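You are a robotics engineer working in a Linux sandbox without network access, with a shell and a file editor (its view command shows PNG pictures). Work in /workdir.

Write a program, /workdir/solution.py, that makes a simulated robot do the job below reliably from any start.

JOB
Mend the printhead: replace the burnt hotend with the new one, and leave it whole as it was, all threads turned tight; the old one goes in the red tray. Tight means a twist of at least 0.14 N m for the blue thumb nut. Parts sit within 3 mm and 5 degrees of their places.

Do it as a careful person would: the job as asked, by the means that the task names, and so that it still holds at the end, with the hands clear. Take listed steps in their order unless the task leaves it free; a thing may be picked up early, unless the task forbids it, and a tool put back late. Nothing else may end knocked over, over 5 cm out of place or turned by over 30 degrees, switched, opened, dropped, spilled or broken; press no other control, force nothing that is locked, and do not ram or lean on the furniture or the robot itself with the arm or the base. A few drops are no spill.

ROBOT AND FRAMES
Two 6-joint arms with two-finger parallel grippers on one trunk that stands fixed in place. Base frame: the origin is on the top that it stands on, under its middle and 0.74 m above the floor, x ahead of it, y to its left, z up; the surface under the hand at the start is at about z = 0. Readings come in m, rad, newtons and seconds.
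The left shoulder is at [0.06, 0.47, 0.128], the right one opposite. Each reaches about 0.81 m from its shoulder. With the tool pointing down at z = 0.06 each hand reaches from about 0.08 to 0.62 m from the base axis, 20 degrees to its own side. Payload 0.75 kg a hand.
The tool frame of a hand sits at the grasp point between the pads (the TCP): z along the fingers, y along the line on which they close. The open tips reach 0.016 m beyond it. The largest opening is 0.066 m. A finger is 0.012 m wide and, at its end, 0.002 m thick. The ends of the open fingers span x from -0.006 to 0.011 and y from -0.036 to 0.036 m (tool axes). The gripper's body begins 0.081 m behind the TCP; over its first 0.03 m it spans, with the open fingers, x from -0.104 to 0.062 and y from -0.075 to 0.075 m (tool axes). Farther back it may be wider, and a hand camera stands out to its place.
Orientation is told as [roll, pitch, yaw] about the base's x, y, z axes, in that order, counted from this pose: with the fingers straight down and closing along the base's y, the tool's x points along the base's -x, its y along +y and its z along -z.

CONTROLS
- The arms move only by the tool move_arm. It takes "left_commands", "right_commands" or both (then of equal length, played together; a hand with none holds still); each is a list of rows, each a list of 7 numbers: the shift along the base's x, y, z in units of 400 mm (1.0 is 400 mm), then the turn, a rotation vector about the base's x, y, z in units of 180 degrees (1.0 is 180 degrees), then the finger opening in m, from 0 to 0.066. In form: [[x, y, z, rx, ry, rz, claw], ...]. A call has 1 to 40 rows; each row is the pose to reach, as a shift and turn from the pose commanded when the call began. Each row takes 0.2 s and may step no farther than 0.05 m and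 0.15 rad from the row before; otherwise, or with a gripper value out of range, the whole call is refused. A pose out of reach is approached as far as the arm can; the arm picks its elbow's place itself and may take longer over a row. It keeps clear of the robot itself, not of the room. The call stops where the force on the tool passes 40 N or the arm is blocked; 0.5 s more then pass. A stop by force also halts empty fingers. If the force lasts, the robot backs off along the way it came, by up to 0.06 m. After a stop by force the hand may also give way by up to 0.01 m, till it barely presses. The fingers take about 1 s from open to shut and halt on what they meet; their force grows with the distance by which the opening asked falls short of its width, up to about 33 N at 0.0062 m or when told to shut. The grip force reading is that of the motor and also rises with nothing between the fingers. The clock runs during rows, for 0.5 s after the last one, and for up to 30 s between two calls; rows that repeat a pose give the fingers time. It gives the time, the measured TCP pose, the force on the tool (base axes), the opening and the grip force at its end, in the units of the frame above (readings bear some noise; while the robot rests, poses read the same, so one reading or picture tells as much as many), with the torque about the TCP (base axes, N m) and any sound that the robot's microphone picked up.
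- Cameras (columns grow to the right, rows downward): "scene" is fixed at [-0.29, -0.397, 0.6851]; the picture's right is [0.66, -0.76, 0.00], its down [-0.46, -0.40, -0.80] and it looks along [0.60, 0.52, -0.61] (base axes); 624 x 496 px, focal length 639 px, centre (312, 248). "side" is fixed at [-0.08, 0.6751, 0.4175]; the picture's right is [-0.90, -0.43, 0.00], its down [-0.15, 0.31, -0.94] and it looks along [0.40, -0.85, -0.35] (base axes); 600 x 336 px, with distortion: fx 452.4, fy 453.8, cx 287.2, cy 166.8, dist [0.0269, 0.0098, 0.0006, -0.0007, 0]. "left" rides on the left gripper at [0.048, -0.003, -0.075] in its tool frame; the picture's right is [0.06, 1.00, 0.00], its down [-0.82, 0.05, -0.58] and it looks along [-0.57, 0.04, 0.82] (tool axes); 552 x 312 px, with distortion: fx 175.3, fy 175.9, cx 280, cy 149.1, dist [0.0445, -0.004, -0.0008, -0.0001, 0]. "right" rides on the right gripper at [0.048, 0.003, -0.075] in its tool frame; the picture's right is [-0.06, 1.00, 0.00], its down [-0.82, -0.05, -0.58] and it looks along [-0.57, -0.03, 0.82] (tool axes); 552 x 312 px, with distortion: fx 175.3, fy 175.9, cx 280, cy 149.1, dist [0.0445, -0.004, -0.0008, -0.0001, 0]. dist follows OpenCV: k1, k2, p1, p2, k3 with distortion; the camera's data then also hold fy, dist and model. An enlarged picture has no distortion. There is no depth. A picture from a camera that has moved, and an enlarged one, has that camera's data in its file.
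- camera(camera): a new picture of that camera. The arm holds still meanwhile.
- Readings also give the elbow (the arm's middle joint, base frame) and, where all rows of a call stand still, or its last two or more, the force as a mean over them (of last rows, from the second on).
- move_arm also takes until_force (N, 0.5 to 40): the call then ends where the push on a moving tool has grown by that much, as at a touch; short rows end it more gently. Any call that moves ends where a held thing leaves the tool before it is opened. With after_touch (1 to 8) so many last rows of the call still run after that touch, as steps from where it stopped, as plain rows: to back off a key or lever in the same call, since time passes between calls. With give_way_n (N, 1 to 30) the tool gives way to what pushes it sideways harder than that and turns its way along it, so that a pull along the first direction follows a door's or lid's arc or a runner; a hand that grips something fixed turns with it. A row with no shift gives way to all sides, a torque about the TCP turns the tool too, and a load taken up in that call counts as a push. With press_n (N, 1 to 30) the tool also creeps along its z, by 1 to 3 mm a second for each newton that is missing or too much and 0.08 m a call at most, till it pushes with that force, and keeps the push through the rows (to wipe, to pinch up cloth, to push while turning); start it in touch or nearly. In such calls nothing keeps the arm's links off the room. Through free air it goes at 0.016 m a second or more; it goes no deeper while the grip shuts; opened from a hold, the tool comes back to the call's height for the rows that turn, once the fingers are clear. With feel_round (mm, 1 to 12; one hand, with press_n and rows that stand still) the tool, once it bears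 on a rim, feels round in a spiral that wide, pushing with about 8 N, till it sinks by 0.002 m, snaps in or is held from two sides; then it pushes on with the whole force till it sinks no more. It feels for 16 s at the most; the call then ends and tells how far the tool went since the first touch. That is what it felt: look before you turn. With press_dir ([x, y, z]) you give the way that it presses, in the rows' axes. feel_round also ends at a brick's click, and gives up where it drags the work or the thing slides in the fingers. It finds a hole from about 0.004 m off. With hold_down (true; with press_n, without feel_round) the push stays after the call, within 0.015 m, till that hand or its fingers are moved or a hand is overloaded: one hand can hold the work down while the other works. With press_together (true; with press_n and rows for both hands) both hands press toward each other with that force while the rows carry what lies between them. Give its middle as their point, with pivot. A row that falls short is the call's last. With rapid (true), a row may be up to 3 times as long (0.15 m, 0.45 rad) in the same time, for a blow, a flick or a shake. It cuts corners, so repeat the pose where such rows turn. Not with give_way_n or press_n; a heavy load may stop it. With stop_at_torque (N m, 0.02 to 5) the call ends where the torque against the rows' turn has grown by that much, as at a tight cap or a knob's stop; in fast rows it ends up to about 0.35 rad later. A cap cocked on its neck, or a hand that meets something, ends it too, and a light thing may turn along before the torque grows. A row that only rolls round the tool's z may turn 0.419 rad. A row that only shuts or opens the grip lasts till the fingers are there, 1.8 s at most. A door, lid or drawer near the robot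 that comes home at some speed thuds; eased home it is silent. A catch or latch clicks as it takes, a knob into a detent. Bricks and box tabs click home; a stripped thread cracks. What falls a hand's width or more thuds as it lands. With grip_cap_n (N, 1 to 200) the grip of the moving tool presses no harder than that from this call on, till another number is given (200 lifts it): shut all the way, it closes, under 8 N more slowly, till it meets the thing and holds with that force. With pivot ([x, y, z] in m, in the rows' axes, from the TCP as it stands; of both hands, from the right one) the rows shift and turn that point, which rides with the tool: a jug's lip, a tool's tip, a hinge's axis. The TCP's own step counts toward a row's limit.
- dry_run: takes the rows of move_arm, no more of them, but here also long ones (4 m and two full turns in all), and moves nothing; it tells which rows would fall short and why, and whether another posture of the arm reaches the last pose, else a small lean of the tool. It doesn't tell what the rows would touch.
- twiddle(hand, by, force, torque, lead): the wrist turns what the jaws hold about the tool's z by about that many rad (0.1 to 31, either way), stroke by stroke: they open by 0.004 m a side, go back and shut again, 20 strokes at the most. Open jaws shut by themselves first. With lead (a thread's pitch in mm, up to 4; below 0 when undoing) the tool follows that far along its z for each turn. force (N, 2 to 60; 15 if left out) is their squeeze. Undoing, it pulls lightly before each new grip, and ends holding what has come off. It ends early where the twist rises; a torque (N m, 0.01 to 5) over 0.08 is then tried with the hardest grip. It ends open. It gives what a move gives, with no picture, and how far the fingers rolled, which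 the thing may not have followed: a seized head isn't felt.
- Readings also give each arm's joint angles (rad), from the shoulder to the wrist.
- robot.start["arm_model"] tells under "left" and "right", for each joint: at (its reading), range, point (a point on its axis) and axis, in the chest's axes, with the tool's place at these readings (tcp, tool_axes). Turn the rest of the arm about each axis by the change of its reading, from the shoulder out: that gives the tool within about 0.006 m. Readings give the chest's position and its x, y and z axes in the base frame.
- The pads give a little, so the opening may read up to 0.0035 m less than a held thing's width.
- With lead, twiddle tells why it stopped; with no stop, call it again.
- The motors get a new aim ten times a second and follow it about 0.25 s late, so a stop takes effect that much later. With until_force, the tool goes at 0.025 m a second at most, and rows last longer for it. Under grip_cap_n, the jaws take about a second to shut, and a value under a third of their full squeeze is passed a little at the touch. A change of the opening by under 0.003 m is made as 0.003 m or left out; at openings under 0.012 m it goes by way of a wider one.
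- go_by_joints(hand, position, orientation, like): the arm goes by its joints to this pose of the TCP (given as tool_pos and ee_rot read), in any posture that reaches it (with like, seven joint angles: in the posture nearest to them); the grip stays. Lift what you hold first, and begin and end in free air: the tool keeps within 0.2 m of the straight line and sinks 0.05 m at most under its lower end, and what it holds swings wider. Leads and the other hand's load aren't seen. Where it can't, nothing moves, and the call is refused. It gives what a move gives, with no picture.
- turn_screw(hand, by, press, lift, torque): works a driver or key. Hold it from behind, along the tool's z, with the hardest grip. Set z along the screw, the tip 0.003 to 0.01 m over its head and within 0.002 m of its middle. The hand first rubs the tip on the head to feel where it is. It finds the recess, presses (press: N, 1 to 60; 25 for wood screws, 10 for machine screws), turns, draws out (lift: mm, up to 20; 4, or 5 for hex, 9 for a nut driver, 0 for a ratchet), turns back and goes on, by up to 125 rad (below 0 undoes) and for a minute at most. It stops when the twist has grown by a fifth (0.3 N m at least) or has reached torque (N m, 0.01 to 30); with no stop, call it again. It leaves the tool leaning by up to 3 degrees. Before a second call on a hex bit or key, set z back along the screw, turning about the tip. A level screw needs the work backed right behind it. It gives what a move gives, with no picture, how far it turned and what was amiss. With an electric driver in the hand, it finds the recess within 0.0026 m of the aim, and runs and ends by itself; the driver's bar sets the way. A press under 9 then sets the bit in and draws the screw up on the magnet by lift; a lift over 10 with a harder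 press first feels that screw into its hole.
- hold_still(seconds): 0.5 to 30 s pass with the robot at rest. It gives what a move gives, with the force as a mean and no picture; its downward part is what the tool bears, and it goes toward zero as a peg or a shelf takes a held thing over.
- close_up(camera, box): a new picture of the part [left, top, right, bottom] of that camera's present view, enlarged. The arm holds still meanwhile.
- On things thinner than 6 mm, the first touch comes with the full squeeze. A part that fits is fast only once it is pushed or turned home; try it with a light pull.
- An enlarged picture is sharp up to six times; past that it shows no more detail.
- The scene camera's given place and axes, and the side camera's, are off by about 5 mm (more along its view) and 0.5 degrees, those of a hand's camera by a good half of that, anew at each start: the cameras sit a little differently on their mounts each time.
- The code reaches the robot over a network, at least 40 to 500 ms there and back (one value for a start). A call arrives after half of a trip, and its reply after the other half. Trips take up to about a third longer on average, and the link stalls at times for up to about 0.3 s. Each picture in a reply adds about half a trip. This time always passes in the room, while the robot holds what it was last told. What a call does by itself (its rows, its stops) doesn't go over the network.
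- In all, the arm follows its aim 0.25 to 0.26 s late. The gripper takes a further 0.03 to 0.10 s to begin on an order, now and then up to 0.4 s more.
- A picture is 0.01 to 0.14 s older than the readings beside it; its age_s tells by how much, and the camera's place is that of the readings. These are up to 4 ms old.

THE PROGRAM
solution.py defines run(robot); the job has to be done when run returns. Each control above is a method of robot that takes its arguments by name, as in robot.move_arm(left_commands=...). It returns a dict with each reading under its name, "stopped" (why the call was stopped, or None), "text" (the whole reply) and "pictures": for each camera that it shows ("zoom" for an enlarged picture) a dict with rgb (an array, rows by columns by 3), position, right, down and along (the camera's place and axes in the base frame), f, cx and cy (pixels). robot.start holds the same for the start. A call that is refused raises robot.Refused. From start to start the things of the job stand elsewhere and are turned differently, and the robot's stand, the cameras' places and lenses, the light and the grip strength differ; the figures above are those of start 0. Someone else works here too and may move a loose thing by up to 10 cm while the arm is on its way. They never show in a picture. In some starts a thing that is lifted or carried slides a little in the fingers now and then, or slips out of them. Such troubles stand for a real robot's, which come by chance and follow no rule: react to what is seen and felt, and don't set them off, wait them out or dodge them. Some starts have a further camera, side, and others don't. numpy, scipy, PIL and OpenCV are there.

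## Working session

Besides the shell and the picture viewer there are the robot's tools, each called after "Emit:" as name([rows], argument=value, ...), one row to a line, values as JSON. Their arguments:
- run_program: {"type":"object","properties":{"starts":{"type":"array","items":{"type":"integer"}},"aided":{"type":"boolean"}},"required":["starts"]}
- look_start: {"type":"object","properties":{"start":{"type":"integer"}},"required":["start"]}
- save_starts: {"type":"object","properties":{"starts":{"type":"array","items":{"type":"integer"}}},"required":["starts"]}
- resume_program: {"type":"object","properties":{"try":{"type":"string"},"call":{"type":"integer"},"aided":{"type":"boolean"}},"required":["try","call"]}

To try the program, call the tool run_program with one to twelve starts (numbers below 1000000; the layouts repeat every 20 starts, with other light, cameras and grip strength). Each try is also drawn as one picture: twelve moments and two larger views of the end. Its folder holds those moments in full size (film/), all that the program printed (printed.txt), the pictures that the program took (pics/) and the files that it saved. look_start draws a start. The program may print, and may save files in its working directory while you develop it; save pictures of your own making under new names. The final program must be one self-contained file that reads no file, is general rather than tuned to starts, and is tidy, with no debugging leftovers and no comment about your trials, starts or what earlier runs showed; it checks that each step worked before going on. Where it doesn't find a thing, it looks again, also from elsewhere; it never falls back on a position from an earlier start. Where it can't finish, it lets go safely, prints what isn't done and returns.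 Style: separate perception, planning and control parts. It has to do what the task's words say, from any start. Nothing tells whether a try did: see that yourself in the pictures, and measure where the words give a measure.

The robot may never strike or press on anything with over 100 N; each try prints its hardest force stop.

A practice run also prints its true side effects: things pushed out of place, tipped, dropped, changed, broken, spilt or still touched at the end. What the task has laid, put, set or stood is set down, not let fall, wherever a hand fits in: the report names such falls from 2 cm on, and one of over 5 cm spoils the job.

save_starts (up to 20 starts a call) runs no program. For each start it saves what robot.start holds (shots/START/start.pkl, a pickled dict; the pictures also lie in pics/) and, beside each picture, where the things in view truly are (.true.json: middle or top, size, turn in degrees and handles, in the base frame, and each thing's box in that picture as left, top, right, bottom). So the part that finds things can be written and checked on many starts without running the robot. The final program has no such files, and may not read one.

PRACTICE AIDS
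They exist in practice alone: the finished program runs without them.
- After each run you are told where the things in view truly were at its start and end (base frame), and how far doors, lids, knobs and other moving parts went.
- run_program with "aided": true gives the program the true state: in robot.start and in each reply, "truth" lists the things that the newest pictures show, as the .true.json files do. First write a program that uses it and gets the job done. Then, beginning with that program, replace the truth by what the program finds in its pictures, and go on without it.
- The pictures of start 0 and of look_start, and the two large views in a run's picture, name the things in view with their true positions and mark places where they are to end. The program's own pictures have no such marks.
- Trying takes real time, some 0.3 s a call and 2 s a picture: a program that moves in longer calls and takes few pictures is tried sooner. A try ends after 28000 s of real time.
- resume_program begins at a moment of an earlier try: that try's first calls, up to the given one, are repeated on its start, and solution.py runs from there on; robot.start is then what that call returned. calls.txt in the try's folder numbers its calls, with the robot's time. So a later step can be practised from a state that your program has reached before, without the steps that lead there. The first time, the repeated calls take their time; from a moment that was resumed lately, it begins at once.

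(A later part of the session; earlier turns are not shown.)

```bash
cd /workdir; cat src/40_*.py
```

```text
# ======================================================================================
# Perception, part 1: pictures, and fitting shapes to the edges in them
# ======================================================================================

def tones(rgb):
    """Two colour ratios and the brightness, as logarithms: their steps ignore the light."""
    level = np.log(np.asarray(rgb, np.float32) + 12)
    return np.stack([level[..., 0] - level[..., 1], level[..., 2] - level[..., 1],
                     0.5 * level.mean(axis=-1)], axis=-1)


PAINT_TONES = tones(list(PAINTS.values()))
EDGE_TONES = PAINT_TONES * [0.65, 0.65, 1]  # Shade and light from the other side dull a paint at its edge.


class Picture:
    """A picture without lens distortion, and the place that was read for its camera."""

    def __init__(self, data):
        self.focal = np.array([data["f"], data.get("fy", data["f"])], float)
        self.centre = np.array([data["cx"], data["cy"]], float) - 0.5
        self.rgb = np.ascontiguousarray(data["rgb"])
        self.size = np.array(self.rgb.shape[1::-1])
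        self.corners = np.array([(0, 0), self.size - 1], float)
        if "dist" in data:
            lens = np.r_[np.c_[np.diag(self.focal), self.centre], [[0, 0, 1]]], np.array(data["dist"], float)
            maps = cv2.initUndistortRectifyMap(*lens, None, lens[0], self.rgb.shape[1::-1], cv2.CV_32FC1)
            self.rgb = cv2.remap(self.rgb, *maps, cv2.INTER_LINEAR, borderMode=cv2.BORDER_REPLICATE)
            self.corners = cv2.undistortPoints(self.corners[:, None], *lens, P=lens[0])[:, 0].clip(0, self.size - 1)
        axes = np.array([data["right"], data["down"], data["along"]]).T
        self.read_pose = pose(data["position"], Rotation.from_matrix(axes).as_matrix())
        self.smooth = cv2.GaussianBlur(self.rgb.astype(np.float32), (0, 0), 0.7)

    def project(self, camera, points):
        local = carry(inverse(camera), points)
        depth = np.maximum(local[..., 2:], 1e-4)
        return local[..., :2] / depth * self.focal + self.centre, depth[..., 0]

    def rays(self, camera, pixels):
        flat = (np.asarray(pixels, float) - self.centre) / self.focal
        local = np.concatenate([flat, np.ones_like(flat[..., :1])], axis=-1)
        return local / np.linalg.norm(local, axis=-1, keepdims=True) @ camera[:3, :3].T

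    def shows(self, pixels, margin=0.0):
        return np.all((pixels >= self.corners[0] + margin) & (pixels <= self.corners[1] - margin), axis=-1)

    def sample(self, pixels):
        pixels = pixels.astype(np.float32)
        return cv2.remap(self.smooth, pixels[..., 0], pixels[..., 1], cv2.INTER_LINEAR,
                         borderMode=cv2.BORDER_REPLICATE)


class View:
    """Pictures from one place of a camera; the blinds are bodies that only hide things from it."""

    def __init__(self, name, pictures, camera, blinds=()):
        self.name, self.pictures, self.pose, self.blinds = name, pictures, np.array(camera), list(blinds)

    @property
    def position(self):
        return self.pose[:3, 3].copy()


class Outline:
    """Points on the bodies' visible edges in one picture, and where the picture has them."""

    SPACING = 6.0
    CHOICES = 3

    def __init__(self, view, picture, bodies, others=()):
        self.view, self.picture, self.bodies = view, picture, bodies
        found = [self._along_edges(body, number, solid) for number, body in enumerate(bodies)
                 for solid in body.solids if solid.error < ROUGH]
        self.local, self.owner, self.paint, self.error, self.pixels, self.normals = map(np.concatenate, zip(*found))
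        self._keep_visible([*bodies, *others, *view.blinds])

    def __len__(self):
        return len(self.owner)

    def _along_edges(self, body, number, solid):
        camera = self.view.pose
        eye = carry(inverse(body.pose), self.view.position)
        ends = solid.corners[solid.edges]
        facing = np.einsum("efk,ek->ef", solid.edge_normals, eye - ends[:, 0]) > 0
        ends = ends[facing[:, 0] != facing[:, 1]]
        _, depth = self.picture.project(camera, carry(body.pose, ends))
        lengths = np.linalg.norm(ends[:, 1] - ends[:, 0], axis=1)
        counts = np.minimum(lengths * self.picture.focal[0] / np.maximum(depth.mean(axis=1), 0.05)
                            / self.SPACING, 300)
        total = np.r_[0, np.cumsum(counts)]
        marks = np.arange(0.5, total[-1])
        edge = np.searchsorted(total, marks) - 1
        span = ends[edge, 1] - ends[edge, 0]
        local = ends[edge, 0] + span * ((marks - total[edge]) / counts[edge])[:, None]
        pixels, depth = self.picture.project(camera, carry(body.pose, local))
        ahead, _ = self.picture.project(camera, carry(body.pose, local + 1e-3 * span))
        normals = (ahead - pixels)[:, ::-1] * [1, -1]
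        normals /= np.linalg.norm(normals, axis=1, keepdims=True) + 1e-12
        keep = self.picture.shows(pixels, 4) & (depth > 0.02)
        labels = (np.full(keep.sum(), value) for value in (number, solid.paint, solid.error))
        return local[keep], *labels, pixels[keep], normals[keep]

    def _keep_visible(self, scene):
        """Keeps the points that nothing hides and that part two paints of some contrast."""
        eye = self.view.position
        offsets = np.array([0, -0.5, 0.5, -2.0, 2.0])[:, None, None] * self.normals
        rays = self.picture.rays(self.view.pose, (self.pixels + offsets).reshape(-1, 2))
        ranges, paints, _ = (values.reshape(5, -1) for values in cast(scene, eye, rays))
        self.ranges = np.linalg.norm(self.points() - eye, axis=1)
        self.sides = paints[1:3].T
        contrast = np.linalg.norm(PAINT_TONES[paints[2]] - PAINT_TONES[paints[1]], axis=1)
        by_robot = (paints == PAINT["robot"]).any(axis=0) & (self.paint != PAINT["robot"])
        keep = ((ranges[0] > self.ranges - 0.3 * MM) & (contrast > 0.2) & ~by_robot
                & (paints[1] == paints[3]) & (paints[2] == paints[4])
                & (paints[1:3] == self.paint).any(axis=0) & (paints != PAINT["nothing"]).all(axis=0))
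        for name in ("local", "owner", "paint", "error", "pixels", "normals", "sides", "ranges"):
            setattr(self, name, getattr(self, name)[keep])

    def points(self):
        frames = np.array([body.pose for body in self.bodies])[self.owner]
        return np.einsum("nij,nj->ni", frames[:, :3, :3], self.local) + frames[:, :3, 3]

    def belongs_to(self, bodies):
        return np.array([body in bodies for body in self.bodies])[self.owner]

    def _rate(self, before, after):
        """From -1 to 1: how well the tones on both sides of each point fit its two paints."""
        first, second = np.moveaxis(EDGE_TONES[self.sides], 1, 0)[:, :, None]
        size = np.linalg.norm(second - first, axis=-1)
        along = ((after - before) * (second - first)).sum(axis=-1) / size
        across = np.sqrt(np.maximum(((after - before) ** 2).sum(axis=-1) - along ** 2, 0))
        off_colour = sum(np.minimum(self._off_colour(seen, own), self._off_colour(seen, (first + second) / 2))
                         for seen, own in ((before, first), (after, second)))
        return np.tanh(1.5 * (along - 0.3 * across) / np.minimum(size, 0.5) - 3 * off_colour)

    @staticmethod
    def _off_colour(seen, wanted):
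        """How far a colour is from all that shade and gloss can make of a paint."""
        seen, wanted = seen[..., :2], wanted[..., :2]
        share = np.clip((seen * wanted).sum(axis=-1) / ((wanted ** 2).sum(axis=-1) + 1e-6), 0.5, 1.6)
        return np.maximum(np.linalg.norm(seen - share[..., None] * wanted, axis=-1) - 0.2, 0)

    def rate_turns(self, turns):
        """How well the outline fits if the camera is in truth turned by each of the turns."""
        camera = self.view.pose
        local = np.einsum("ni,kij->nkj", self.picture.rays(camera, self.pixels), turns @ camera[:3, :3])
        pixels = local[..., :2] / local[..., 2:] * self.picture.focal + self.picture.centre
        before, after = (tones(self.picture.sample(pixels + k * self.normals[:, None])) for k in (-2.5, 2.5))
        return (np.maximum(self._rate(before, after), 0) * self.picture.shows(pixels, 3)).sum(axis=0)

    def scan(self, reach):
        """Rates each offset across each edge by how well its colours fit the two paints."""
        self.offsets = np.arange(-reach, reach + 1)
        steps = np.arange(-reach - 2, reach + 3)[None, :, None]
        line = self.pixels[:, None] + steps * self.normals[:, None]
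        tangent = self.normals[:, None, ::-1] * [1, -1]
        colours = sum(self.picture.sample(line + k * tangent) for k in (-1.2, 0, 1.2)) / 3
        seen = tones(colours)
        before, after = (seen[:, :-4] + seen[:, 1:-3]) / 2, (seen[:, 3:-1] + seen[:, 4:]) / 2
        self.rating = self._rate(before, after)
        self.rating[~self.picture.shows(line[:, 2:-2], 1)] = 0
        self.slope = np.linalg.norm(colours[:, 3:-1] - colours[:, 1:-3], axis=-1)

    def pick_candidates(self):
        """The few best edges on each scan line, to a fraction of a pixel."""
        left, here, right = self.slope[:, :-2], self.slope[:, 1:-1], self.slope[:, 2:]
        peak = (here > left) & (here >= right) & (self.rating[:, 1:-1] > 0.3)
        merit = np.where(peak, self.rating[:, 1:-1], 0)
        exact = self.offsets[1:-1] + 0.5 * (right - left) / np.maximum(2 * here - left - right, 1e-6)
        best = np.argsort(-merit, axis=1)[:, :self.CHOICES]
        self.merit = np.take_along_axis(merit, best, axis=1)
        self.found = np.where(self.merit > 0, np.take_along_axis(exact, best, axis=1), 1e4)

    def noise(self):
        """The misfit in pixels that a good match has, from picture and shape together."""
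        return np.hypot(0.5, self.error * self.picture.focal[0] / self.ranges)

    def misfit(self, tolerance=0.0):
        """Each point's distance from its likeliest edge, and the weight that this deserves."""
        pixels, _ = self.picture.project(self.view.pose, self.points())
        gaps = self.found - ((pixels - self.pixels) * self.normals).sum(axis=1)[:, None]
        width = np.maximum(tolerance, 1.5 * self.noise())[:, None]
        trust = self.merit / (1 + (gaps / width) ** 2) ** 2
        rows, choice = np.arange(len(gaps)), trust.argmax(axis=1)
        return gaps[rows, choice], trust[rows, choice]

    def on_edge(self):
        return np.abs(self.misfit()[0]) < 2 * self.noise() + 0.5 * MM * self.picture.focal[0] / self.ranges

    def effect(self, pivot):
        """How fast each point crosses its edge in the picture as it shifts, or turns about pivot."""
        points = self.points()
        local = carry(inverse(self.view.pose), points)
        flat = self.normals * self.picture.focal / local[:, 2:]
        depthwise = -(flat * local[:, :2]).sum(axis=1) / local[:, 2]
        gradient = np.c_[flat, depthwise] @ self.view.pose[:3, :3].T
        return np.c_[gradient, np.cross(points - pivot, gradient)]


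class Fit:
    """Moves views and bodies until the bodies' edges lie on those in the pictures.

    free tells what may move, and by how much; riders tells which bodies move along with it.
    """

    REDUNDANCY = 6.0

    def __init__(self, views, bodies, free, riders=()):
        self.views, self.bodies, self.free, self.riders = views, list(bodies), free, dict(riders)
        self.travel, self.outlines = {}, []

    def run(self, reaches):
        """reaches: how far from the expected edges to search in each round, in metres."""
        for reach in reaches:
            self._trace(reach)
            for share in (0.6, 0.4, 0.25, 0.15, 0.1):
                self._improve(share)
        return self

    def search(self, view, spread):
        """Turns a camera to where its first picture fits best, for a start far off."""
        riders = self.riders.get(view, [])
        outline = Outline(view, view.pictures[0], [body for body in self.bodies if body not in riders], riders)
        if len(outline):
            grid = list(itertools.product(np.linspace(-spread, spread, 15), repeat=3))
            turns = Rotation.from_rotvec(grid).as_matrix()
            ratings = np.concatenate([outline.rate_turns(part) for part in np.array_split(turns, 8)])
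            self._move(view, np.r_[0, 0, 0, grid[ratings.argmax()]])
        return self

    def _trace(self, reach):
        self.outlines = list(filter(len, (Outline(view, picture, self.bodies)
                                          for view in self.views for picture in view.pictures)))
        for outline in self.outlines:
            pixels = reach * outline.picture.focal[0] / np.median(outline.ranges)
            outline.scan(int(np.clip(pixels, 3, 80)))
            outline.pick_candidates()

    def _improve(self, share):
        """One robust Gauss-Newton step."""
        limits = np.concatenate(list(self.free.values()))
        normal = np.diag(1 / np.maximum(limits, 1e-8) ** 2)
        pull = -normal @ np.concatenate([self.travel.setdefault(thing, np.zeros(6)) for thing in self.free])
        for outline in self.outlines:
            gaps, trust = outline.misfit(share * outline.offsets[-1])
            rows = np.zeros((len(gaps), len(limits)))
            for k, thing in enumerate(self.free):
                moved = outline.belongs_to([thing, *self.riders.get(thing, ())]) * 1.0 - (thing is outline.view)
                if moved.any():
                    rows[:, 6 * k:6 * k + 6] = outline.effect(thing.position) * moved[:, None]
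            weight = trust / outline.noise() ** 2 / self.REDUNDANCY
            normal += rows.T @ (rows * weight[:, None])
            pull += rows.T @ (weight * gaps)
        for thing, step in zip(self.free, np.linalg.solve(normal, pull).reshape(-1, 6)):
            self.travel[thing] += step
            self._move(thing, step)

    def _move(self, thing, step):
        motion = nudged(pose(thing.position), step) @ pose(-thing.position)
        for moved in {thing, *self.riders.get(thing, ())}:
            moved.pose = motion @ moved.pose

    def support(self, bodies, view=None):
        """How many of these bodies' edge points lie on a real edge, and how many there are."""
        good = total = 0
        for outline in self.outlines:
            if view in (None, outline.view):
                mine = outline.belongs_to(bodies)
                good += np.sum(mine & outline.on_edge())
                total += mine.sum()
        return int(good), int(total)

    def confirms(self, bodies, share=0.45):
        return Match(*self.support(bodies), None).holds(share)


class Match(namedtuple("Match", "good total pose")):
    """A fitted pose, with how many of its edge points lie on real edges."""

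    @property
    def merit(self):
        return self.good - 0.45 * self.total

    def holds(self, share=0.45):
        return self.good >= max(12, share * self.total)


class Evidence:
    """For each pixel, how much better each paint explains it than a known scene does."""

    STRIDE = 2
    SPREAD = np.array([0.16, 0.16, 0.28])

    def __init__(self, view, scene):
        self.view, self.picture = view, view.pictures[0]
        colours = self.picture.smooth[::self.STRIDE, ::self.STRIDE]
        self.pixels = np.indices(colours.shape[:2])[::-1].transpose(1, 2, 0) * self.STRIDE
        rays = self.picture.rays(view.pose, self.pixels.reshape(-1, 2))
        self.ranges, paints, _ = (values.reshape(colours.shape[:2])
                                  for values in cast([*scene, *view.blinds], view.position, rays))
        board = colours[paints == PAINT["board"]]
        if len(board) > 200:
            colours = colours * (PAINTS["board"] / np.median(board, axis=0))
        offsets = (tones(colours) - PAINT_TONES[:, None, None]) / (self.SPREAD * self._leeway())
        self.match = np.exp(-0.5 * (offsets ** 2).sum(axis=-1))
        known = np.take_along_axis(self.match, paints[None], axis=0)
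        self.gain = (self.match - np.maximum(known, 0.25)) * ~np.isin(paints, (PAINT["robot"], PAINT["nothing"]))

    @staticmethod
    def _leeway():
        """Strong colours vary more with the light than greys do."""
        strength = np.linalg.norm(PAINT_TONES[:, :2], axis=1)
        return (1 + strength[:, None] * [1, 1, 0.3])[:, None, None]

    def patches(self, paint, most, radius):
        """The rays to the largest unexplained patches of a paint that a ball of that radius could hold."""
        mask = cv2.morphologyEx((self.gain[PAINT[paint]] > 0.1).astype(np.uint8), cv2.MORPH_CLOSE, np.ones((2, 2)))
        _, _, stats, middles = cv2.connectedComponentsWithStats(mask)
        areas, middles = stats[1:, cv2.CC_STAT_AREA], middles[1:]
        ranges = self.ranges[tuple(middles.astype(int).T[::-1])]
        greatest = 3 * np.pi * (radius / ranges * self.picture.focal[0] / self.STRIDE) ** 2
        largest = [k for k in np.argsort(-areas) if 5 <= areas[k] <= greatest[k]][:most]
        return self.picture.rays(self.view.pose, middles[largest] * self.STRIDE)

    def rate(self, bodies, middle, radius, shifts):
        """For each shift, the area (m^2) that bodies would explain within radius of middle."""
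        eye, across = self.view.position, np.linspace(-radius, radius, 25)
        axes = swing(Z, middle - eye)[:, :2]
        rays = middle - eye + np.array(list(itertools.product(across, across))) @ axes.T
        rays /= np.linalg.norm(rays, axis=1, keepdims=True)
        ranges, paints, owners = cast(bodies, eye, rays)
        hit = owners >= 0
        pixels, _ = self.picture.project(self.view.pose, eye + rays[hit] * ranges[hit, None] + shifts[:, None])
        column, row = np.moveaxis(np.clip(pixels, 0, self.picture.size - 1).astype(int) // self.STRIDE, -1, 0)
        visible = self.picture.shows(pixels) & (ranges[hit] < self.ranges[row, column] + 5 * MM)
        return (self.gain[paints[hit], row, column] * visible).sum(axis=1) * (across[1] - across[0]) ** 2
```

```bash
cd /workdir; cat src/50_*.py src/60_*.py
```

```text
# ======================================================================================
# Perception, part 2: what is believed about the bench, and looks that renew it
# ======================================================================================

class Trouble(Exception):
    """Something is not as it was expected."""


IN_BRACKETS = slack(0.5, 0.5, 0, 0)
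RESTING = slack(3, 6, 0, 0)
LEANING = slack(3, 6, 1.5, 2.5)
BUILT_IN = slack(0.7, 1, 2, 0.7)
IN_HAND = slack(1.5, 4)
FIXED_CAMERA = slack(0.4, 0.04)
SEATED = 1.5 * MM


def lattice(reach, step):
    """Level shifts on a square grid."""
    across = np.arange(-reach, reach + step / 2, step)
    return np.array([(x, y, 0) for x in across for y in across])


class Bench:
    """The bodies in the room, starting from the printhead whole on its board."""

    def __init__(self, frame):
        self.table = Body("table", TABLE, frame)
        self.board = Body("board", BOARD, frame)
        self.stand = Body("printhead", STAND, frame)
        self.leaflet = Body("leaflet", LEAFLET_ROOM, frame)
        self.trunk = Body("trunk", TRUNK, pose())
        self.cover = Part("fan cover", COVER, frame @ COVER_SEAT)
        self.burnt = Part("burnt hotend", BURNT_HOTEND, frame @ HOTEND_SEAT)
        self.nuts = [Part("thumb nut", NUT, frame @ seat) for seat in NUT_SEATS]
        self.tray = Part("tray", TRAY, frame)
        self.new = Part("new hotend", NEW_HOTEND, frame)
        self.parts = [self.tray, self.cover, self.new, self.burnt, *self.nuts]
        self.built_in = [self.burnt, self.cover, *self.nuts]
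        self.loose, self.tight = [], []

    @property
    def kit(self):
        return [self.table, self.board, self.stand, *self.built_in]

    @property
    def bodies(self):
        return [self.trunk, self.leaflet, *self.kit, *self.loose]

    def remove(self, part):
        for group in (self.built_in, self.loose, self.tight):
            if part in group:
                group.remove(part)

    def seats(self, part):
        """The places in the printhead that are meant for a part and that no other part takes."""
        seats = [self.stand.pose @ seat for seat in part.kind.seats]
        rivals = [other for other in self.built_in if other is not part and other.kind.seats is part.kind.seats]
        return [seat for seat in seats if all(np.linalg.norm(rival.position - seat[:3, 3]) > 0.02 for rival in rivals)]

    def rise(self, part):
        """How far a part is above its seat."""
        return part.position[2] - (self.stand.pose @ part.kind.seats[0])[2, 3]

    def seated(self, part):
        return part in self.built_in and self.rise(part) < SEATED

    def in_tray(self, part):
        inside = np.abs(carry(inverse(self.tray.pose), part.position)) < TRAY_INSIDE
        return part in self.loose and self.tray in self.loose and inside.all()

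    def height_under(self, points):
        above = np.r_[points[:, :2].mean(axis=0), 100.0]
        rays = (points - above) / np.linalg.norm(points - above, axis=1, keepdims=True)
        return above[2] + rays[:, 2] * cast([*self.kit, *self.loose], above, rays)[0]

    def grounds(self, eye, ray, lift):
        """The points of surfaces over which a ray passes at the height lift."""
        heights = np.arange(0, 0.12, 2 * MM)
        points = eye + ray * ((heights + lift - eye[2]) / ray[2])[:, None]
        points[:, 2] = self.height_under(points)
        return points[np.abs(points[:, 2] - heights) < 1.01 * MM]


class Eyes:
    """The cameras. Each look corrects the bench, and the belief in where the hand is."""

    def __init__(self, robot, hands):
        self.robot, self.hands = robot, hands
        self.lenses = {name: Picture(data) for name, data in robot.start["pictures"].items()}
        self.scene_camera = self.lenses["scene"].read_pose
        self.bench = None

    def shoot(self, view):
        view.pictures.append(Picture(self.robot.camera(camera=view.name)["pictures"][view.name]))
        return view

    def enlarge(self, view, point, radius):
        """Adds a close-up of the ball of that radius round the point."""
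        lens = self.lenses[view.name]
        middle, depth = lens.project(view.pose, point)
        height = np.clip(lens.focal[1] * radius / depth, lens.size[1] / 12, lens.size[1] / 2 - 1)
        half = height * lens.size / lens.size[1]
        middle = np.clip(middle, half, lens.size - half)
        box = [int(value) for value in np.r_[middle - half, middle + half]]
        view.pictures.append(Picture(self.robot.close_up(camera=view.name, box=box)["pictures"]["zoom"]))
        return view

    def scene_view(self):
        blinds = [body for hand in self.hands for body in (*hand.shape(), *hand.load)]
        return View("scene", [], self.scene_camera, blinds)

    def hand_view(self, hand):
        return View(hand.side, [], hand.tool @ hand.mount, [*hand.partner.shape(), hand.shape()[0]])

    def survey(self):
        """Finds the printhead on its board, and thereby where the scene camera truly is."""
        view = self.shoot(self.scene_view())
        for frame in self._guess_benches(view):
            bench = Bench(frame)
            seen = View("scene", view.pictures[:1], view.pose, [*view.blinds, bench.trunk])
            fit = Fit([seen], bench.kit, {seen: slack(5, 0.6), bench.board: slack(20, 8, 0, 0)},
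                      {bench.board: [*bench.kit, bench.leaflet]}).run([0.02, 0.012, 0.006, 0.003])
            if fit.confirms([bench.board], share=0.4):
                self.enlarge(seen, bench.cover.position - Z * 0.03, 0.08)
                fit.free[bench.stand], fit.riders[bench.stand] = IN_BRACKETS, bench.built_in
                if fit.run([0.004, 0.002]).confirms([bench.stand], share=0.45):
                    self.bench, self.scene_camera = bench, seen.pose
                    return bench
        raise Trouble("the printhead is not in sight")

    def resurvey(self):
        """Follows the board and the printhead, in case they were pushed."""
        bench = self.bench
        view = self.enlarge(self.shoot(self.scene_view()), bench.stand.position + Z * 0.04, 0.09)
        Fit([view], bench.bodies, {bench.board: slack(3, 1, 0, 0), bench.stand: slack(3, 3, 0.3, 0.5)},
            {bench.stand: bench.built_in}).run([0.012, 0.006, 0.003, 0.002])

    @staticmethod
    def _guess_benches(view):
        """Likely frames of the stand under each orange patch, the best first."""
        evidence = Evidence(view, [Body("table", TABLE, pose(Z * BOARD_THICKNESS)), Body("trunk", TRUNK, pose())])
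        shifts, guesses = lattice(0.02, 0.004), []
        for ray in evidence.patches("orange", 5, 0.06):
            top = view.position + ray * (BOARD_THICKNESS + COVER_SEAT[2, 3] + 0.01 - view.position[2]) / ray[2]
            for yaw in np.arange(0, 360, 10) * DEG:
                bench = Bench(pose((*top[:2], BOARD_THICKNESS), turn(Z * yaw)))
                ratings = (evidence.rate(bench.kit[1:], top - Z * 0.04, 0.08, shifts)
                           + 0.2 * evidence.rate(bench.kit, top - Z * 0.04, 0.25, shifts))
                guesses.append((ratings.max(), shifted(bench.board.pose, shifts[ratings.argmax()])))
        return [frame for _, frame in sorted(guesses, key=lambda guess: -guess[0])[:8]]

    def _match(self, part, guesses, leeway, views, scene, reaches=(0.004, 0.0025, 0.0015)):
        """Fits the part alone, from each guess, to views whose places are known; tells the best."""
        others = [body for body in scene if body is not part]
        views = [View(view.name, view.pictures, view.pose, [*view.blinds, *others]) for view in views]
        matches = []
        for guess in guesses:
            body = part.at(guess)
            fit = Fit(views, [body], {body: leeway}).run(reaches)
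            matches.append(Match(*fit.support([body]), body.pose))
        return max(matches, key=lambda match: match.merit)

    def still_there(self, part):
        """False if the scene camera should see a part where it is believed, and does not."""
        view = self.enlarge(self.scene_view(), part.position, part.radius)
        leeway = BUILT_IN if part in self.bench.built_in else RESTING
        match = self._match(part, [part.pose], leeway, [view], self.bench.bodies, (0.005, 0.002))
        if match.holds():
            part.pose = match.pose
        return match.holds() or match.total < 20

    def find_seated(self, part):
        """Seeks a part at its seats and above them, and if so puts it among the built-in ones."""
        for seat in self.bench.seats(part):
            view = self.enlarge(self.scene_view(), seat[:3, 3], part.radius + 0.01)
            guesses = [shifted(seat, Z * rise * MM) for rise in (0, 4, 8)]
            match = self._match(part, guesses, BUILT_IN, [view], self.bench.bodies)
            if match.holds(0.68):
                part.pose = match.pose
                self.bench.built_in.append(part)
                return True
        return False

    def find(self, part, view):
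        """Seeks a part all over a view's first picture and puts it among the loose ones."""
        evidence = Evidence(view, self.bench.bodies)
        groups = [self._guess_poses(part, evidence, ray) for ray in evidence.patches(part.kind.paint, 4, part.radius)]
        for guesses in sorted(filter(None, groups), key=lambda group: -group[0][0]):
            frames = [frame for _, frame in guesses]
            close = self.enlarge(View(view.name, [], view.pose, view.blinds), frames[0][:3, 3], 1.5 * part.radius)
            match = self._match(part, frames, RESTING, [close], self.bench.bodies, (0.008, 0.004, 0.002))
            if match.holds(0.5):
                part.pose = match.pose
                self.bench.loose.append(part)
                return True
        return False

    def _guess_poses(self, part, evidence, ray):
        """The likeliest poses of a part that shows in this ray, with their ratings."""
        shifts, guesses = lattice(0.8 * part.radius, 0.08 * part.radius), []
        for rest in part.kind.rests:
            lift = part.resting(rest, np.zeros(3))[2, 3]
            yaws = [0] if part.kind.spins == ROUND and rest is not LYING else np.arange(0, 360, 15) * DEG
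            found = []
            for ground, yaw in itertools.product(self.bench.grounds(evidence.view.position, ray, lift), yaws):
                frame = pose(ground + Z * lift, turn(Z * yaw) @ rest)
                ratings = evidence.rate([part.at(frame)], frame[:3, 3], part.radius, shifts)
                found.append((ratings.max(), shifted(frame, shifts[ratings.argmax()])))
            guesses += sorted(found, key=lambda guess: -guess[0])[:3]
        return sorted((guess for guess in guesses if guess[0] > 0), key=lambda guess: -guess[0])

    def calibrate(self, hand):
        """Finds where the camera sits on the hand, from its picture of the fingertips."""
        view = self.enlarge(self.hand_view(hand), carry(hand.tool, Z * FINGERTIP / 2), 0.026)
        fingers = view.blinds.pop()
        ground = Body("ground", [block((-900, 900), (-900, 900), (100, 110), "board", error=ROUGH)], hand.tool)
        fit = Fit([view], [fingers, ground], {view: slack(3, 0.3)}).run([0.008, 0.004, 0.002, 0.001])
        if not fit.confirms([fingers], share=0.6):
            raise Trouble("the hand's camera does not show its fingertips")
        hand.mount, hand.calibrated = inverse(hand.tool) @ view.pose, True

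    def look(self, hand, part=None, leeway=IN_HAND):
        """Measures where the hand is, and a part that may be off by the leeway.

        Raises Trouble if the bench or the part does not show where it was believed.
        """
        bench, near, far = self.bench, self.shoot(self.hand_view(hand)), self.scene_view()
        fingers = near.blinds.pop()
        far.blinds = [*hand.partner.shape(), *hand.shape()[1:]]
        before = {body: body.pose for body in (*bench.bodies, fingers, *hand.load)}
        shift, tilt = hand.doubt()
        fit = Fit([near], before, {near: slack(shift, tilt)}, {near: [fingers, *hand.load], bench.stand: bench.built_in})
        if part in bench.loose:
            fit.free[part] = leeway
        if tilt > 1.2:
            fit.search(near, tilt * 2.3 * DEG).run([0.012])
        fit.run([0.006])
        if part:
            self.enlarge(near, part.position, part.radius + 0.012)
            fit.views.append(self.enlarge(far, part.position, 0.05))
            if part is hand.held:
                part.pose = self._find_in_fingers(hand, fit.views, before)
            fit.free.update({far: FIXED_CAMERA, bench.stand: IN_BRACKETS, part: leeway})
        fit.run([0.004, 0.0025, 0.0015])
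        good, total = fit.support(bench.bodies, near)
        if good < 0.3 * total - 10:
            for body, frame in before.items():
                body.pose = frame
            hand.seen_at = None
            raise Trouble("the bench does not look as expected")
        seen = part is None or fit.confirms([part])
        hand.correct(near.pose @ inverse(hand.mount), part is hand.held and seen)
        if not seen:
            part.pose = before[part]
            raise Trouble(f"the {part.name} is not where it was expected")

    def _find_in_fingers(self, hand, views, scene):
        """The pose of a held part, which may have slid down between the pads or swung round them."""
        part, closing, pads = hand.held, hand.tool[:3, 1], carry(hand.tool, PADS)
        slides = [unit(closing * closing[2] - Z) * depth * MM for depth in (0, 5, 10)]
        best = self._match(part, [shifted(part.pose, slide) for slide in slides], IN_HAND, views, scene)
        if not best.holds(0.55):
            guesses = [shifted(turned_about(part.pose, pads, closing * angle), slide)
                       for angle in np.arange(-90, 91, 15) * DEG for slide in slides]
            best = self._match(part, [best.pose, *guesses], slack(4, 10), views, scene, (0.007, 0.004, 0.0025, 0.0015))
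        return best.pose


# ======================================================================================
# Planning: which hand takes a part how, where it goes, and the way there
# ======================================================================================

Stance = namedtuple("Stance", "cost frame")
Transfer = namedtuple("Transfer", "cost hand tool opening width", defaults=[None] * 4)

CRUISING_HEIGHT = 0.135
GREATEST_LEAN = 70 * DEG
FLATTEST_VIEW = 86 * DEG
JOINT_MARGINS = np.array([0.05, 0.15, 0.15, 0.15, 0.15, 0.15])
PITCHES = np.arange(-180, 180, 5) * DEG
YAWS = np.arange(0, 360, 30) * DEG

# Ways for open fingers to come round a part: a cost, the room that each leaves, and the angle
# by which they turn the part as they close. Only a round part on its side is taken askew.
Approach = namedtuple("Approach", "cost room skew")
JAW_ROOM = 7 * MM
APPROACHES = [Approach(0, JAW_ROOM, 0), Approach(1, 4 * MM, 0),
              *(Approach(skew / 15, JAW_ROOM + 0.3 * skew * MM, s * skew * DEG) for skew in (15, 30, 45) for s in BOTH)]


def opening_for(width, room=JAW_ROOM):
    return min(width + 2 * room, FULL_OPENING)


class Planner:
    """A place is a pair: what it costs, and a pose of the part."""

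    def __init__(self, bench, hands, scene_eye):
        self.bench, self.hands, self.scene_eye = bench, hands, scene_eye

    @staticmethod
    def _awkwardness(hand, tool, grace=0):
        """The cost of a lean and of a flat view from the hand's camera."""
        lean, view = np.arccos(np.clip([-tool[2, 2], -tool[2, :3] @ hand.mount[:3, 2]], -1, 1))
        if max(lean - GREATEST_LEAN, view - FLATTEST_VIEW) > grace * 10 * DEG:
            return np.inf
        return (lean / (45 * DEG)) ** 2 + 0.5 * (view / (45 * DEG)) ** 2

    @staticmethod
    def strain(hand, tool, grace=0):
        """The cost of a posture near the arm's limits, from the tool's pose up to the way out."""
        chain, cost = hand.chain, 0.0
        for rise in (0, max(CRUISING_HEIGHT + 0.04 - tool[2, 3], 0.05)):
            joints = chain.posture(shifted(tool, Z * rise))
            if joints is None:
                return np.inf
            points = chain.lay_out(joints)[1]
            stretch = np.linalg.norm(points[4] - points[1]) / chain.span
            margin = (chain.margins(joints - hand.offsets) / JOINT_MARGINS).min()
            if stretch > 0.975 + 0.008 * grace or margin < 1 - 0.4 * grace or joints[4] < 0.35 - 0.07 * grace:
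                return np.inf
            cost += (max(stretch - 0.8, 0) / 0.15) ** 2 + max(0.8 - joints[4], 0) + 0.2 * max(3 - margin, 0)
            cost += 0.02 * abs(joints[5])
        return cost

    def room(self, hand, joints, openings, ignored):
        """How much more room the arm has than it needs."""
        fingers, gripper, forearm, _ = hand.shape(joints, openings)
        things = [body for body in self.bench.bodies if body not in ignored]
        robot = [self.bench.trunk, *hand.partner.shape(hand.partner.parking)]
        return min(gap([fingers], things) - 1.5 * MM, gap([gripper, forearm], things) - 8 * MM,
                   gap([fingers, gripper, forearm], robot) - 22 * MM)

    def _hindrance(self, hand, part, frame, tool, openings, grace):
        """The cost of a tight spot, and of an arm that hides the part from the scene camera."""
        joints = hand.chain.posture(tool)
        room = self.room(hand, joints, openings, [part])
        if room < -3 * MM * grace:
            return np.inf
        rays = part.at(frame).skin[::8] - self.scene_eye
        ranges = np.linalg.norm(rays, axis=1)
        hidden = cast(hand.shape(joints, openings[:1]), self.scene_eye, rays / ranges[:, None])[0] < ranges
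        return 0.5 * max(1 - room / (8 * MM), 0) + max(-room / MM, 0) + 0.8 * hidden.mean()

    def stance(self, hand, part, hold, openings, places, ceiling=np.inf, grace=0):
        """The best of the places for a hand that holds the part so and moves between the openings.

        With a grace of 1, it may go a little nearer to all limits than a plan may.
        """
        options = []
        for bias, place in places:
            for frame in part.alike(place):
                tool = frame @ inverse(hold)
                options.append((bias + self._awkwardness(hand, tool, grace), frame, tool))
        best = Stance(ceiling, None)
        for cost, frame, tool in sorted(options, key=lambda option: option[0]):
            if cost >= best.cost:
                break
            cost += self.strain(hand, tool, grace)
            if cost < best.cost:
                cost += self._hindrance(hand, part, frame, tool, openings, grace)
                best = min(best, Stance(cost, frame), key=lambda stance: stance.cost)
        return best if best.frame is not None else Stance(np.inf, None)

    def place_for_load(self, hand, places):
        """The best pose among the places for what a hand holds, or None."""
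        openings = hand.width, opening_for(hand.width)
        frames = (self.stance(hand, hand.held, hand.grasp, openings, places, grace=grace).frame for grace in (0, 1))
        return next((frame for frame in frames if frame is not None), None)

    def transfer(self, part, origin, places, pitches=PITCHES, approaches=APPROACHES, puts=None, grace=0):
        """The best way to take a part at origin so that it can be put at one of the places.

        puts keeps the costs of putting, for further calls with the same places.
        """
        puts, options = {} if puts is None else puts, []
        ends = [[(bias, frame) for bias, place in end for frame in part.alike(place)[:2]] for end in ([(0, origin)], places)]
        for hand, pitch, (rank, grip) in itertools.product(self.hands, pitches, enumerate(part.kind.grips)):
            unhold = inverse(hold_at(grip, pitch))
            take, put = (min((bias + self._awkwardness(hand, frame @ unhold, grace) for bias, frame in end),
                             default=np.inf) for end in ends)
            options += [(take + put + rank + approach.cost, rank + approach.cost, (hand, pitch, grip), approach)
                        for approach in approaches if part.lies_round(origin) or not approach.skew]
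        best = Transfer(np.inf)
        for floor, bias, way, approach in sorted(options, key=lambda option: option[0]):
            if floor >= best.cost:
                break
            hand, pitch, grip = way
            hold, shut, opening = hold_at(grip, pitch), grip.width - 2 * MM, opening_for(grip.width, approach.room)
            start = turned_about(origin, carry(origin, Z * grip.height), Z * approach.skew)
            take = self.stance(hand, part, hold, (shut, opening), [(bias, start)], best.cost - puts.get(way, 0), grace)
            if take.frame is not None:
                if way not in puts:
                    puts[way] = self.stance(hand, part, hold, (shut, opening_for(grip.width)), places).cost
                if take.cost + puts[way] < best.cost:
                    best = Transfer(take.cost + puts[way], hand, take.frame @ inverse(hold), opening, grip.width)
        return best

    def free_places(self, part, rotations, most=8):
        """Places on the board for a part: clear of all else, in sight, and near the printhead."""
        board = self.bench.board
        others = [body for body in self.bench.bodies if body not in (part, board, self.bench.table)]
        blocking = [*others, Body("holder", BOARD[1:], board.pose)]
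        inset = part.radius / MM + 15
        places = []
        for x, y in itertools.product(np.arange(BOARD_X[0] + inset, BOARD_X[1] - inset, 12),
                                      np.arange(BOARD_Y[0] + inset, BOARD_Y[1] - inset, 12)):
            ground = carry(board.pose, np.array([x, y, 0]) * MM)
            sight = ground - self.scene_eye
            cost = np.linalg.norm((ground - 0.3 * part.position - 0.7 * self.bench.stand.position)[:2]) / 0.15
            cost += cast(others, self.scene_eye, unit(sight)[None])[0][0] < np.linalg.norm(sight)
            if self.bench.new in self.bench.loose and part is not self.bench.new:
                cost += max(1 - np.linalg.norm(ground - self.bench.new.position) / 0.15, 0) * 2
            places.append((cost, ground))
        chosen, grounds = [], []
        for cost, ground in sorted(places, key=lambda place: place[0]):
            if all(np.linalg.norm(ground - other) > 0.04 for other in grounds):
                frames = [part.resting(board.pose[:3, :3] @ rotation, ground) for rotation in rotations]
                free = [(cost, frame) for frame in frames if gap([part.at(frame)], blocking) > 0.022]
                chosen, grounds = chosen + free, grounds + [ground] * bool(free)
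            if len(grounds) == most:
                break
        return chosen

    def tray_places(self, part):
        floor = self.bench.tray.position + Z * TRAY_FLOOR
        return [(0, part.resting(turn(Z * yaw) @ LYING, floor)) for yaw in YAWS]

    def stopovers(self, part, rest, goals):
        """Free places for a part that lies in the given way, dearer the worse it goes on to a goal."""
        places = self.free_places(part, [turn(Z * yaw) @ rest for yaw in (YAWS[::3] if rest is UPRIGHT else YAWS)], 3)
        puts = {}
        return [(cost + min(2 * self.transfer(part, frame, goals, PITCHES, APPROACHES[:1], puts).cost, 30), frame)
                for cost, frame in places]

    def lookouts(self, hand):
        """Poses from which the hand's camera looks straight down on its half of the bench."""
        poses = []
        for x, side_ways in ((0.28, 0.10), (0.22, 0.33), (0.36, 0.30)):
            tools = [pose(X * x + hand.outward * side_ways + Z * 0.24,
                          turn(Z * yaw) @ swing(FINGERS_DOWN @ hand.mount[:3, 2], -Z) @ FINGERS_DOWN) for yaw in YAWS]
            cost, tool = min(((self.strain(hand, tool), tool) for tool in tools), key=lambda option: option[0])
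            poses += [tool] * int(cost < np.inf and self._passes(hand, hand.chain.posture(tool)))
        return poses

    def route(self, hand, target):
        """The joints' way to a pose: straight up, across above all things, and straight down."""
        start = hand.joints + hand.offsets
        for height, vias in itertools.product(CRUISING_HEIGHT + np.array([0, 0.04]), ([], [hand.home])):
            up, over = (shifted(tool, Z * max(height - hand.bottom(tool), 0)) for tool in (hand.tool, target))
            rise, above = hand.chain.line(start, up), hand.chain.posture(over)
            if rise is None or above is None:
                continue
            across = [joints for a, b in zip([rise[-1], *vias], [*vias, above]) for joints in hand.chain.sweep(a, b)]
            descent = hand.chain.line(above, target)
            if descent is not None and all(self._passes(hand, joints) for joints in across[::2]):
                return [*rise, *across, *descent]
        raise Trouble("there is no free way for the arm")

    def _passes(self, hand, joints):
        tool = hand.chain.forward(joints)
        return hand.bottom(tool) > CRUISING_HEIGHT - 0.012 and self.room(hand, joints, (hand.width,), []) > 0
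```

```bash
cd /workdir; cat src/70_*.py; cat src/90_*.py
```

```text
# ======================================================================================
# Control, part 1: one arm
# ======================================================================================

class Hand:
    """One arm with its gripper. Poses given to it and by it are the true ones.

    A joint sags below its aim, and sticks until the aim leads it by a dead band; the sag is
    learnt from each free move. Its reading is off by an offset that each look measures anew.
    """

    DEAD_BAND = np.array([4.5, 9.5, 5, 1, 1, 3]) * 1e-3
    SCATTER = np.array([1.5, 3, 3.5, 2.5, 3, 3]) * 1e-3

    def __init__(self, robot, side):
        self.robot, self.side, self.partner = robot, side, None
        self.chain = Chain(robot.start, side)
        self.offsets, self.seen_at = np.zeros(6), None
        self.sag = np.array([0, 15, 9, 0, 0, 0]) * 1e-3
        self.held = self.grasp = None
        self.opening, self.idle_torques = FULL_OPENING, []
        self.read(robot.start)
        self.aim, self.aim_known = self.joints.copy(), False
        self.mount, self.calibrated = inverse(self.tool) @ Picture(robot.start["pictures"][side]).read_pose, False
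        self.roll_sign = -np.sign(self.chain.axes[5] @ self.chain.tool[:3, 2])
        self.outward = Y * np.sign(self.chain.points[0, 1])
        self.parking, self.home = (self.chain.posture(pose(X * 0.22 + self.outward * side_ways + Z * 0.25, FINGERS_DOWN))
                                   for side_ways in (0.40, 0.15))

    def read(self, reply):
        side = self.side
        angles = np.array(reply[f"{side}_joint angles"])[Chain.MOVING]
        tool, jacobian = self.chain.jacobian(angles)
        self.joints = angles + np.linalg.pinv(jacobian[:3]) @ (reply[f"{side}_tool_pos"] - tool[:3, 3])
        self.width = reply[f"{side}_width"]
        self.torque = -tool[:3, 2] @ reply[f"{side}_torque"]
        if self.held:
            self.held.pose = self.tool @ self.grasp

    @property
    def tool(self):
        return self.chain.forward(self.joints + self.offsets)

    @property
    def load(self):
        return [self.held] if self.held else []

    def shape(self, joints=None, openings=()):
        """Fingers, gripper, forearm and upper arm, as they are now unless told otherwise."""
        tool, points, _ = self.chain.lay_out(self.joints + self.offsets if joints is None else joints)
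        fingers = finger_shape(*np.round(openings or [self.width], 4))
        return [Body("fingers", fingers, tool), Body("gripper", GRIPPER, tool),
                *(Body("arm", ARM_LINK, pose(points[a], swing(Z, points[b] - points[a]))) for a, b in ((4, 2), (2, 1)))]

    def bottom(self, tool):
        """The height of the lowest point of the hand and its load at that pose."""
        motion = tool @ inverse(self.tool)
        return min(body.at(motion @ body.pose).bottom for body in (*self.shape()[:2], *self.load))

    def doubt(self):
        """How far off the believed pose may be, in mm and degrees."""
        if self.seen_at is None:
            return 12, 3
        moved = np.linalg.norm((self.joints - self.seen_at)[:5])
        return min(1 + 8 * moved, 12), min(0.4 + 2 * moved, 3)

    def correct(self, tool, load_seen):
        """Takes in where a look found the tool, and what it holds."""
        self.offsets = self.chain.solve(tool, self.joints + self.offsets) - self.joints
        self.seen_at = self.joints.copy()
        if self.held:
            self.grasp = squared(inverse(tool) @ self.held.pose) if load_seen else self.grasp
            self.held.pose = tool @ self.grasp

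    def take(self, part):
        """Notes that the fingers have closed on a part, and so have brought it to their middle."""
        grasp = squared(inverse(self.tool) @ part.pose)
        self.held, self.grasp = part, shifted(grasp, -Y * grasp[1, 3])
        part.pose = self.tool @ self.grasp

    def order(self, control, **arguments):
        try:
            reply = getattr(self.robot, control)(**arguments)
        except self.robot.Refused as refusal:
            raise Trouble(f"the robot refused a move: {refusal}") from refusal
        self.read(reply)
        self.partner.read(reply)
        return reply

    def play(self, aims, **options):
        """Runs through the aims; raises Trouble if the arm ends early."""
        for first in range(0, len(aims), 40):
            start = self.chain.forward(self.aim)
            steps = [step_between(start, self.chain.forward(aim)) for aim in aims[first:first + 40]]
            rows = [[*map(float, step[:3] / 0.4), *map(float, step[3:] / np.pi), float(self.opening)] for step in steps]
            reply = self.order("move_arm", **{f"{self.side}_commands": rows}, **options)
            self.aim = np.array(aims[first:first + 40][-1])
            if reply["stopped"] or any("out of reach" in key for key in reply):
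                for hand in (self, self.partner) if reply["stopped"] else (self,):
                    hand.aim, hand.aim_known = hand.joints.copy(), False
                raise Trouble(f"the arm stopped: {reply['stopped'] or 'out of reach'}")

    def jump(self, target):
        """Goes through free air by the joints, which also makes the aim known exactly."""
        aim = self.chain.solve(target, self.joints + self.offsets) - self.offsets - self.sag
        command = self.chain.forward(aim)
        angles = Rotation.from_matrix(command[:3, :3] @ FINGERS_DOWN).as_euler("xyz")
        self.order("go_by_joints", hand=self.side, position=command[:3, 3].tolist(), orientation=angles.tolist(),
                   like=np.insert(aim, 2, 0).tolist())
        self.aim, self.aim_known = aim, True

    def follow(self, path, free=True):
        """Leads the joints along a path. A free move is one in which the hand touches nothing."""
        path = np.array([self.joints + self.offsets, *path]) - self.offsets
        ways = np.clip(np.diff(path, axis=0) / 0.0005, -1, 1)
        self.play(path - self.sag + self.DEAD_BAND * np.r_[ways[:1], ways])
        if free and self.aim_known:
            crept = np.abs(self.joints - path[0]) > 0.003
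            way = np.where(np.abs(ways[-1]) == 1, ways[-1], np.sign(self.joints - path[0]) * crept)
            self.sag += 0.7 * np.abs(way) * (self.joints - self.aim + self.DEAD_BAND * way - self.sag)

    def move(self, *targets, stride=0.02, free=True):
        """Goes through the targets in straight lines."""
        path = [self.joints + self.offsets]
        for target in targets:
            line = self.chain.line(path[-1], target, stride)
            if line is None:
                raise Trouble("a pose is out of reach")
            path += line
        self.follow(path[1:], free)

    def steer(self, target, tolerance, tries=8):
        """Closes in on a near target, moving only those joints that are likely to help."""
        for _ in range(tries):
            tool, jacobian = self.chain.jacobian(self.joints + self.offsets)
            error, effect = step_between(tool, target) / tolerance, jacobian / tolerance[:, None]
            if np.abs(error).max() < 1:
                return
            options = []
            for chosen in map(np.array, itertools.product((0, 1), repeat=6)):
                used = effect * chosen
                change = np.linalg.solve(used.T @ used + np.eye(6) / 0.02 ** 2, used.T @ error)
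                cost = np.sum((effect @ change - error) ** 2) + np.sum((used * self.SCATTER) ** 2) / 2
                options.append((cost if chosen.any() else np.inf, change))
            self.follow([self.joints + self.offsets + min(options, key=lambda option: option[0])[1]])

    @property
    def roll(self):
        """The last joint's aim, counted anticlockwise as seen from behind the tool."""
        return self.aim[5] * self.roll_sign

    def roll_to(self, angle, stride=0.4):
        """Turns the tool about what its pads hold, with the three light joints of the wrist."""
        tool, jacobian = self.chain.jacobian(self.aim)
        sway = np.linalg.pinv(tool[:3, :2].T @ jacobian[:3, 3:5])
        pivot = self.grasp[:3, 3] if self.held else PADS
        aims = []
        for roll in np.linspace(self.roll, angle, int(abs(angle - self.roll) / stride) + 2)[1:]:
            back = pivot - turn(Z * (self.roll - roll)) @ pivot
            aims.append(np.r_[self.aim[:3], self.aim[3:5] + sway @ back[:2], roll * self.roll_sign])
        self.play(aims)
        if self.opening > 0 and len(aims) > 2:
            self.idle_torques.append(abs(self.torque))

    @property
    def twist(self):
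        """The torque that resists a clockwise roll, less the joint's own friction."""
        return self.torque - np.mean(self.idle_torques)

    def open(self, opening):
        self.held = self.grasp = None
        self.opening = opening
        self.play([self.aim])

    def shut(self, force):
        self.opening = 0.0
        self.play([self.aim], grip_cap_n=force)


# ======================================================================================
# The job
# ======================================================================================

Step = namedtuple("Step", "words action part")
MOST_TROUBLES = 14


def steps_left(worker):
    """The steps still to take, in their order, as follows from the bench."""
    bench = worker.bench
    in_the_way = [] if bench.seated(bench.new) else [*bench.nuts, bench.cover]
    if not in_the_way and not bench.seated(bench.cover):
        in_the_way = bench.nuts
    return [*(Step("take off the {}", worker.put_aside, part) for part in in_the_way if part not in bench.loose),
            *(Step("lay the {} in the tray", worker.scrap, part) for part in [bench.burnt] if not bench.in_tray(part)),
            *(Step("fit the {}", worker.build_in, part) for part in (bench.new, bench.cover) if not bench.seated(part)),
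            *(Step("screw a {} tight", worker.screw_on, nut) for nut in bench.nuts if nut not in bench.tight)]


def work(worker):
    """Takes step after step, until a last look at every part finds none left."""
    while True:
        worker.take_stock(built_in_too=not steps_left(worker))
        steps = steps_left(worker)
        if not steps:
            return
        steps[0].action(steps[0].part)


def run(robot):
    worker = Worker(robot)
    for _ in range(MOST_TROUBLES):
        try:
            if worker.bench:
                worker.recover()
            else:
                worker.get_ready()
            work(worker)
            print("The hotend is replaced, the cover is on and both nuts are tight.")
            return
        except Trouble as trouble:
            print(f"Trouble: {trouble}.")
    if worker.bench is None:
        print("Nothing is done: the printhead was not found.")
        return
    worker.let_go()
    print("Not done:", "; ".join(step.words.format(step.part.name) for step in steps_left(worker)) or "the last check")
```

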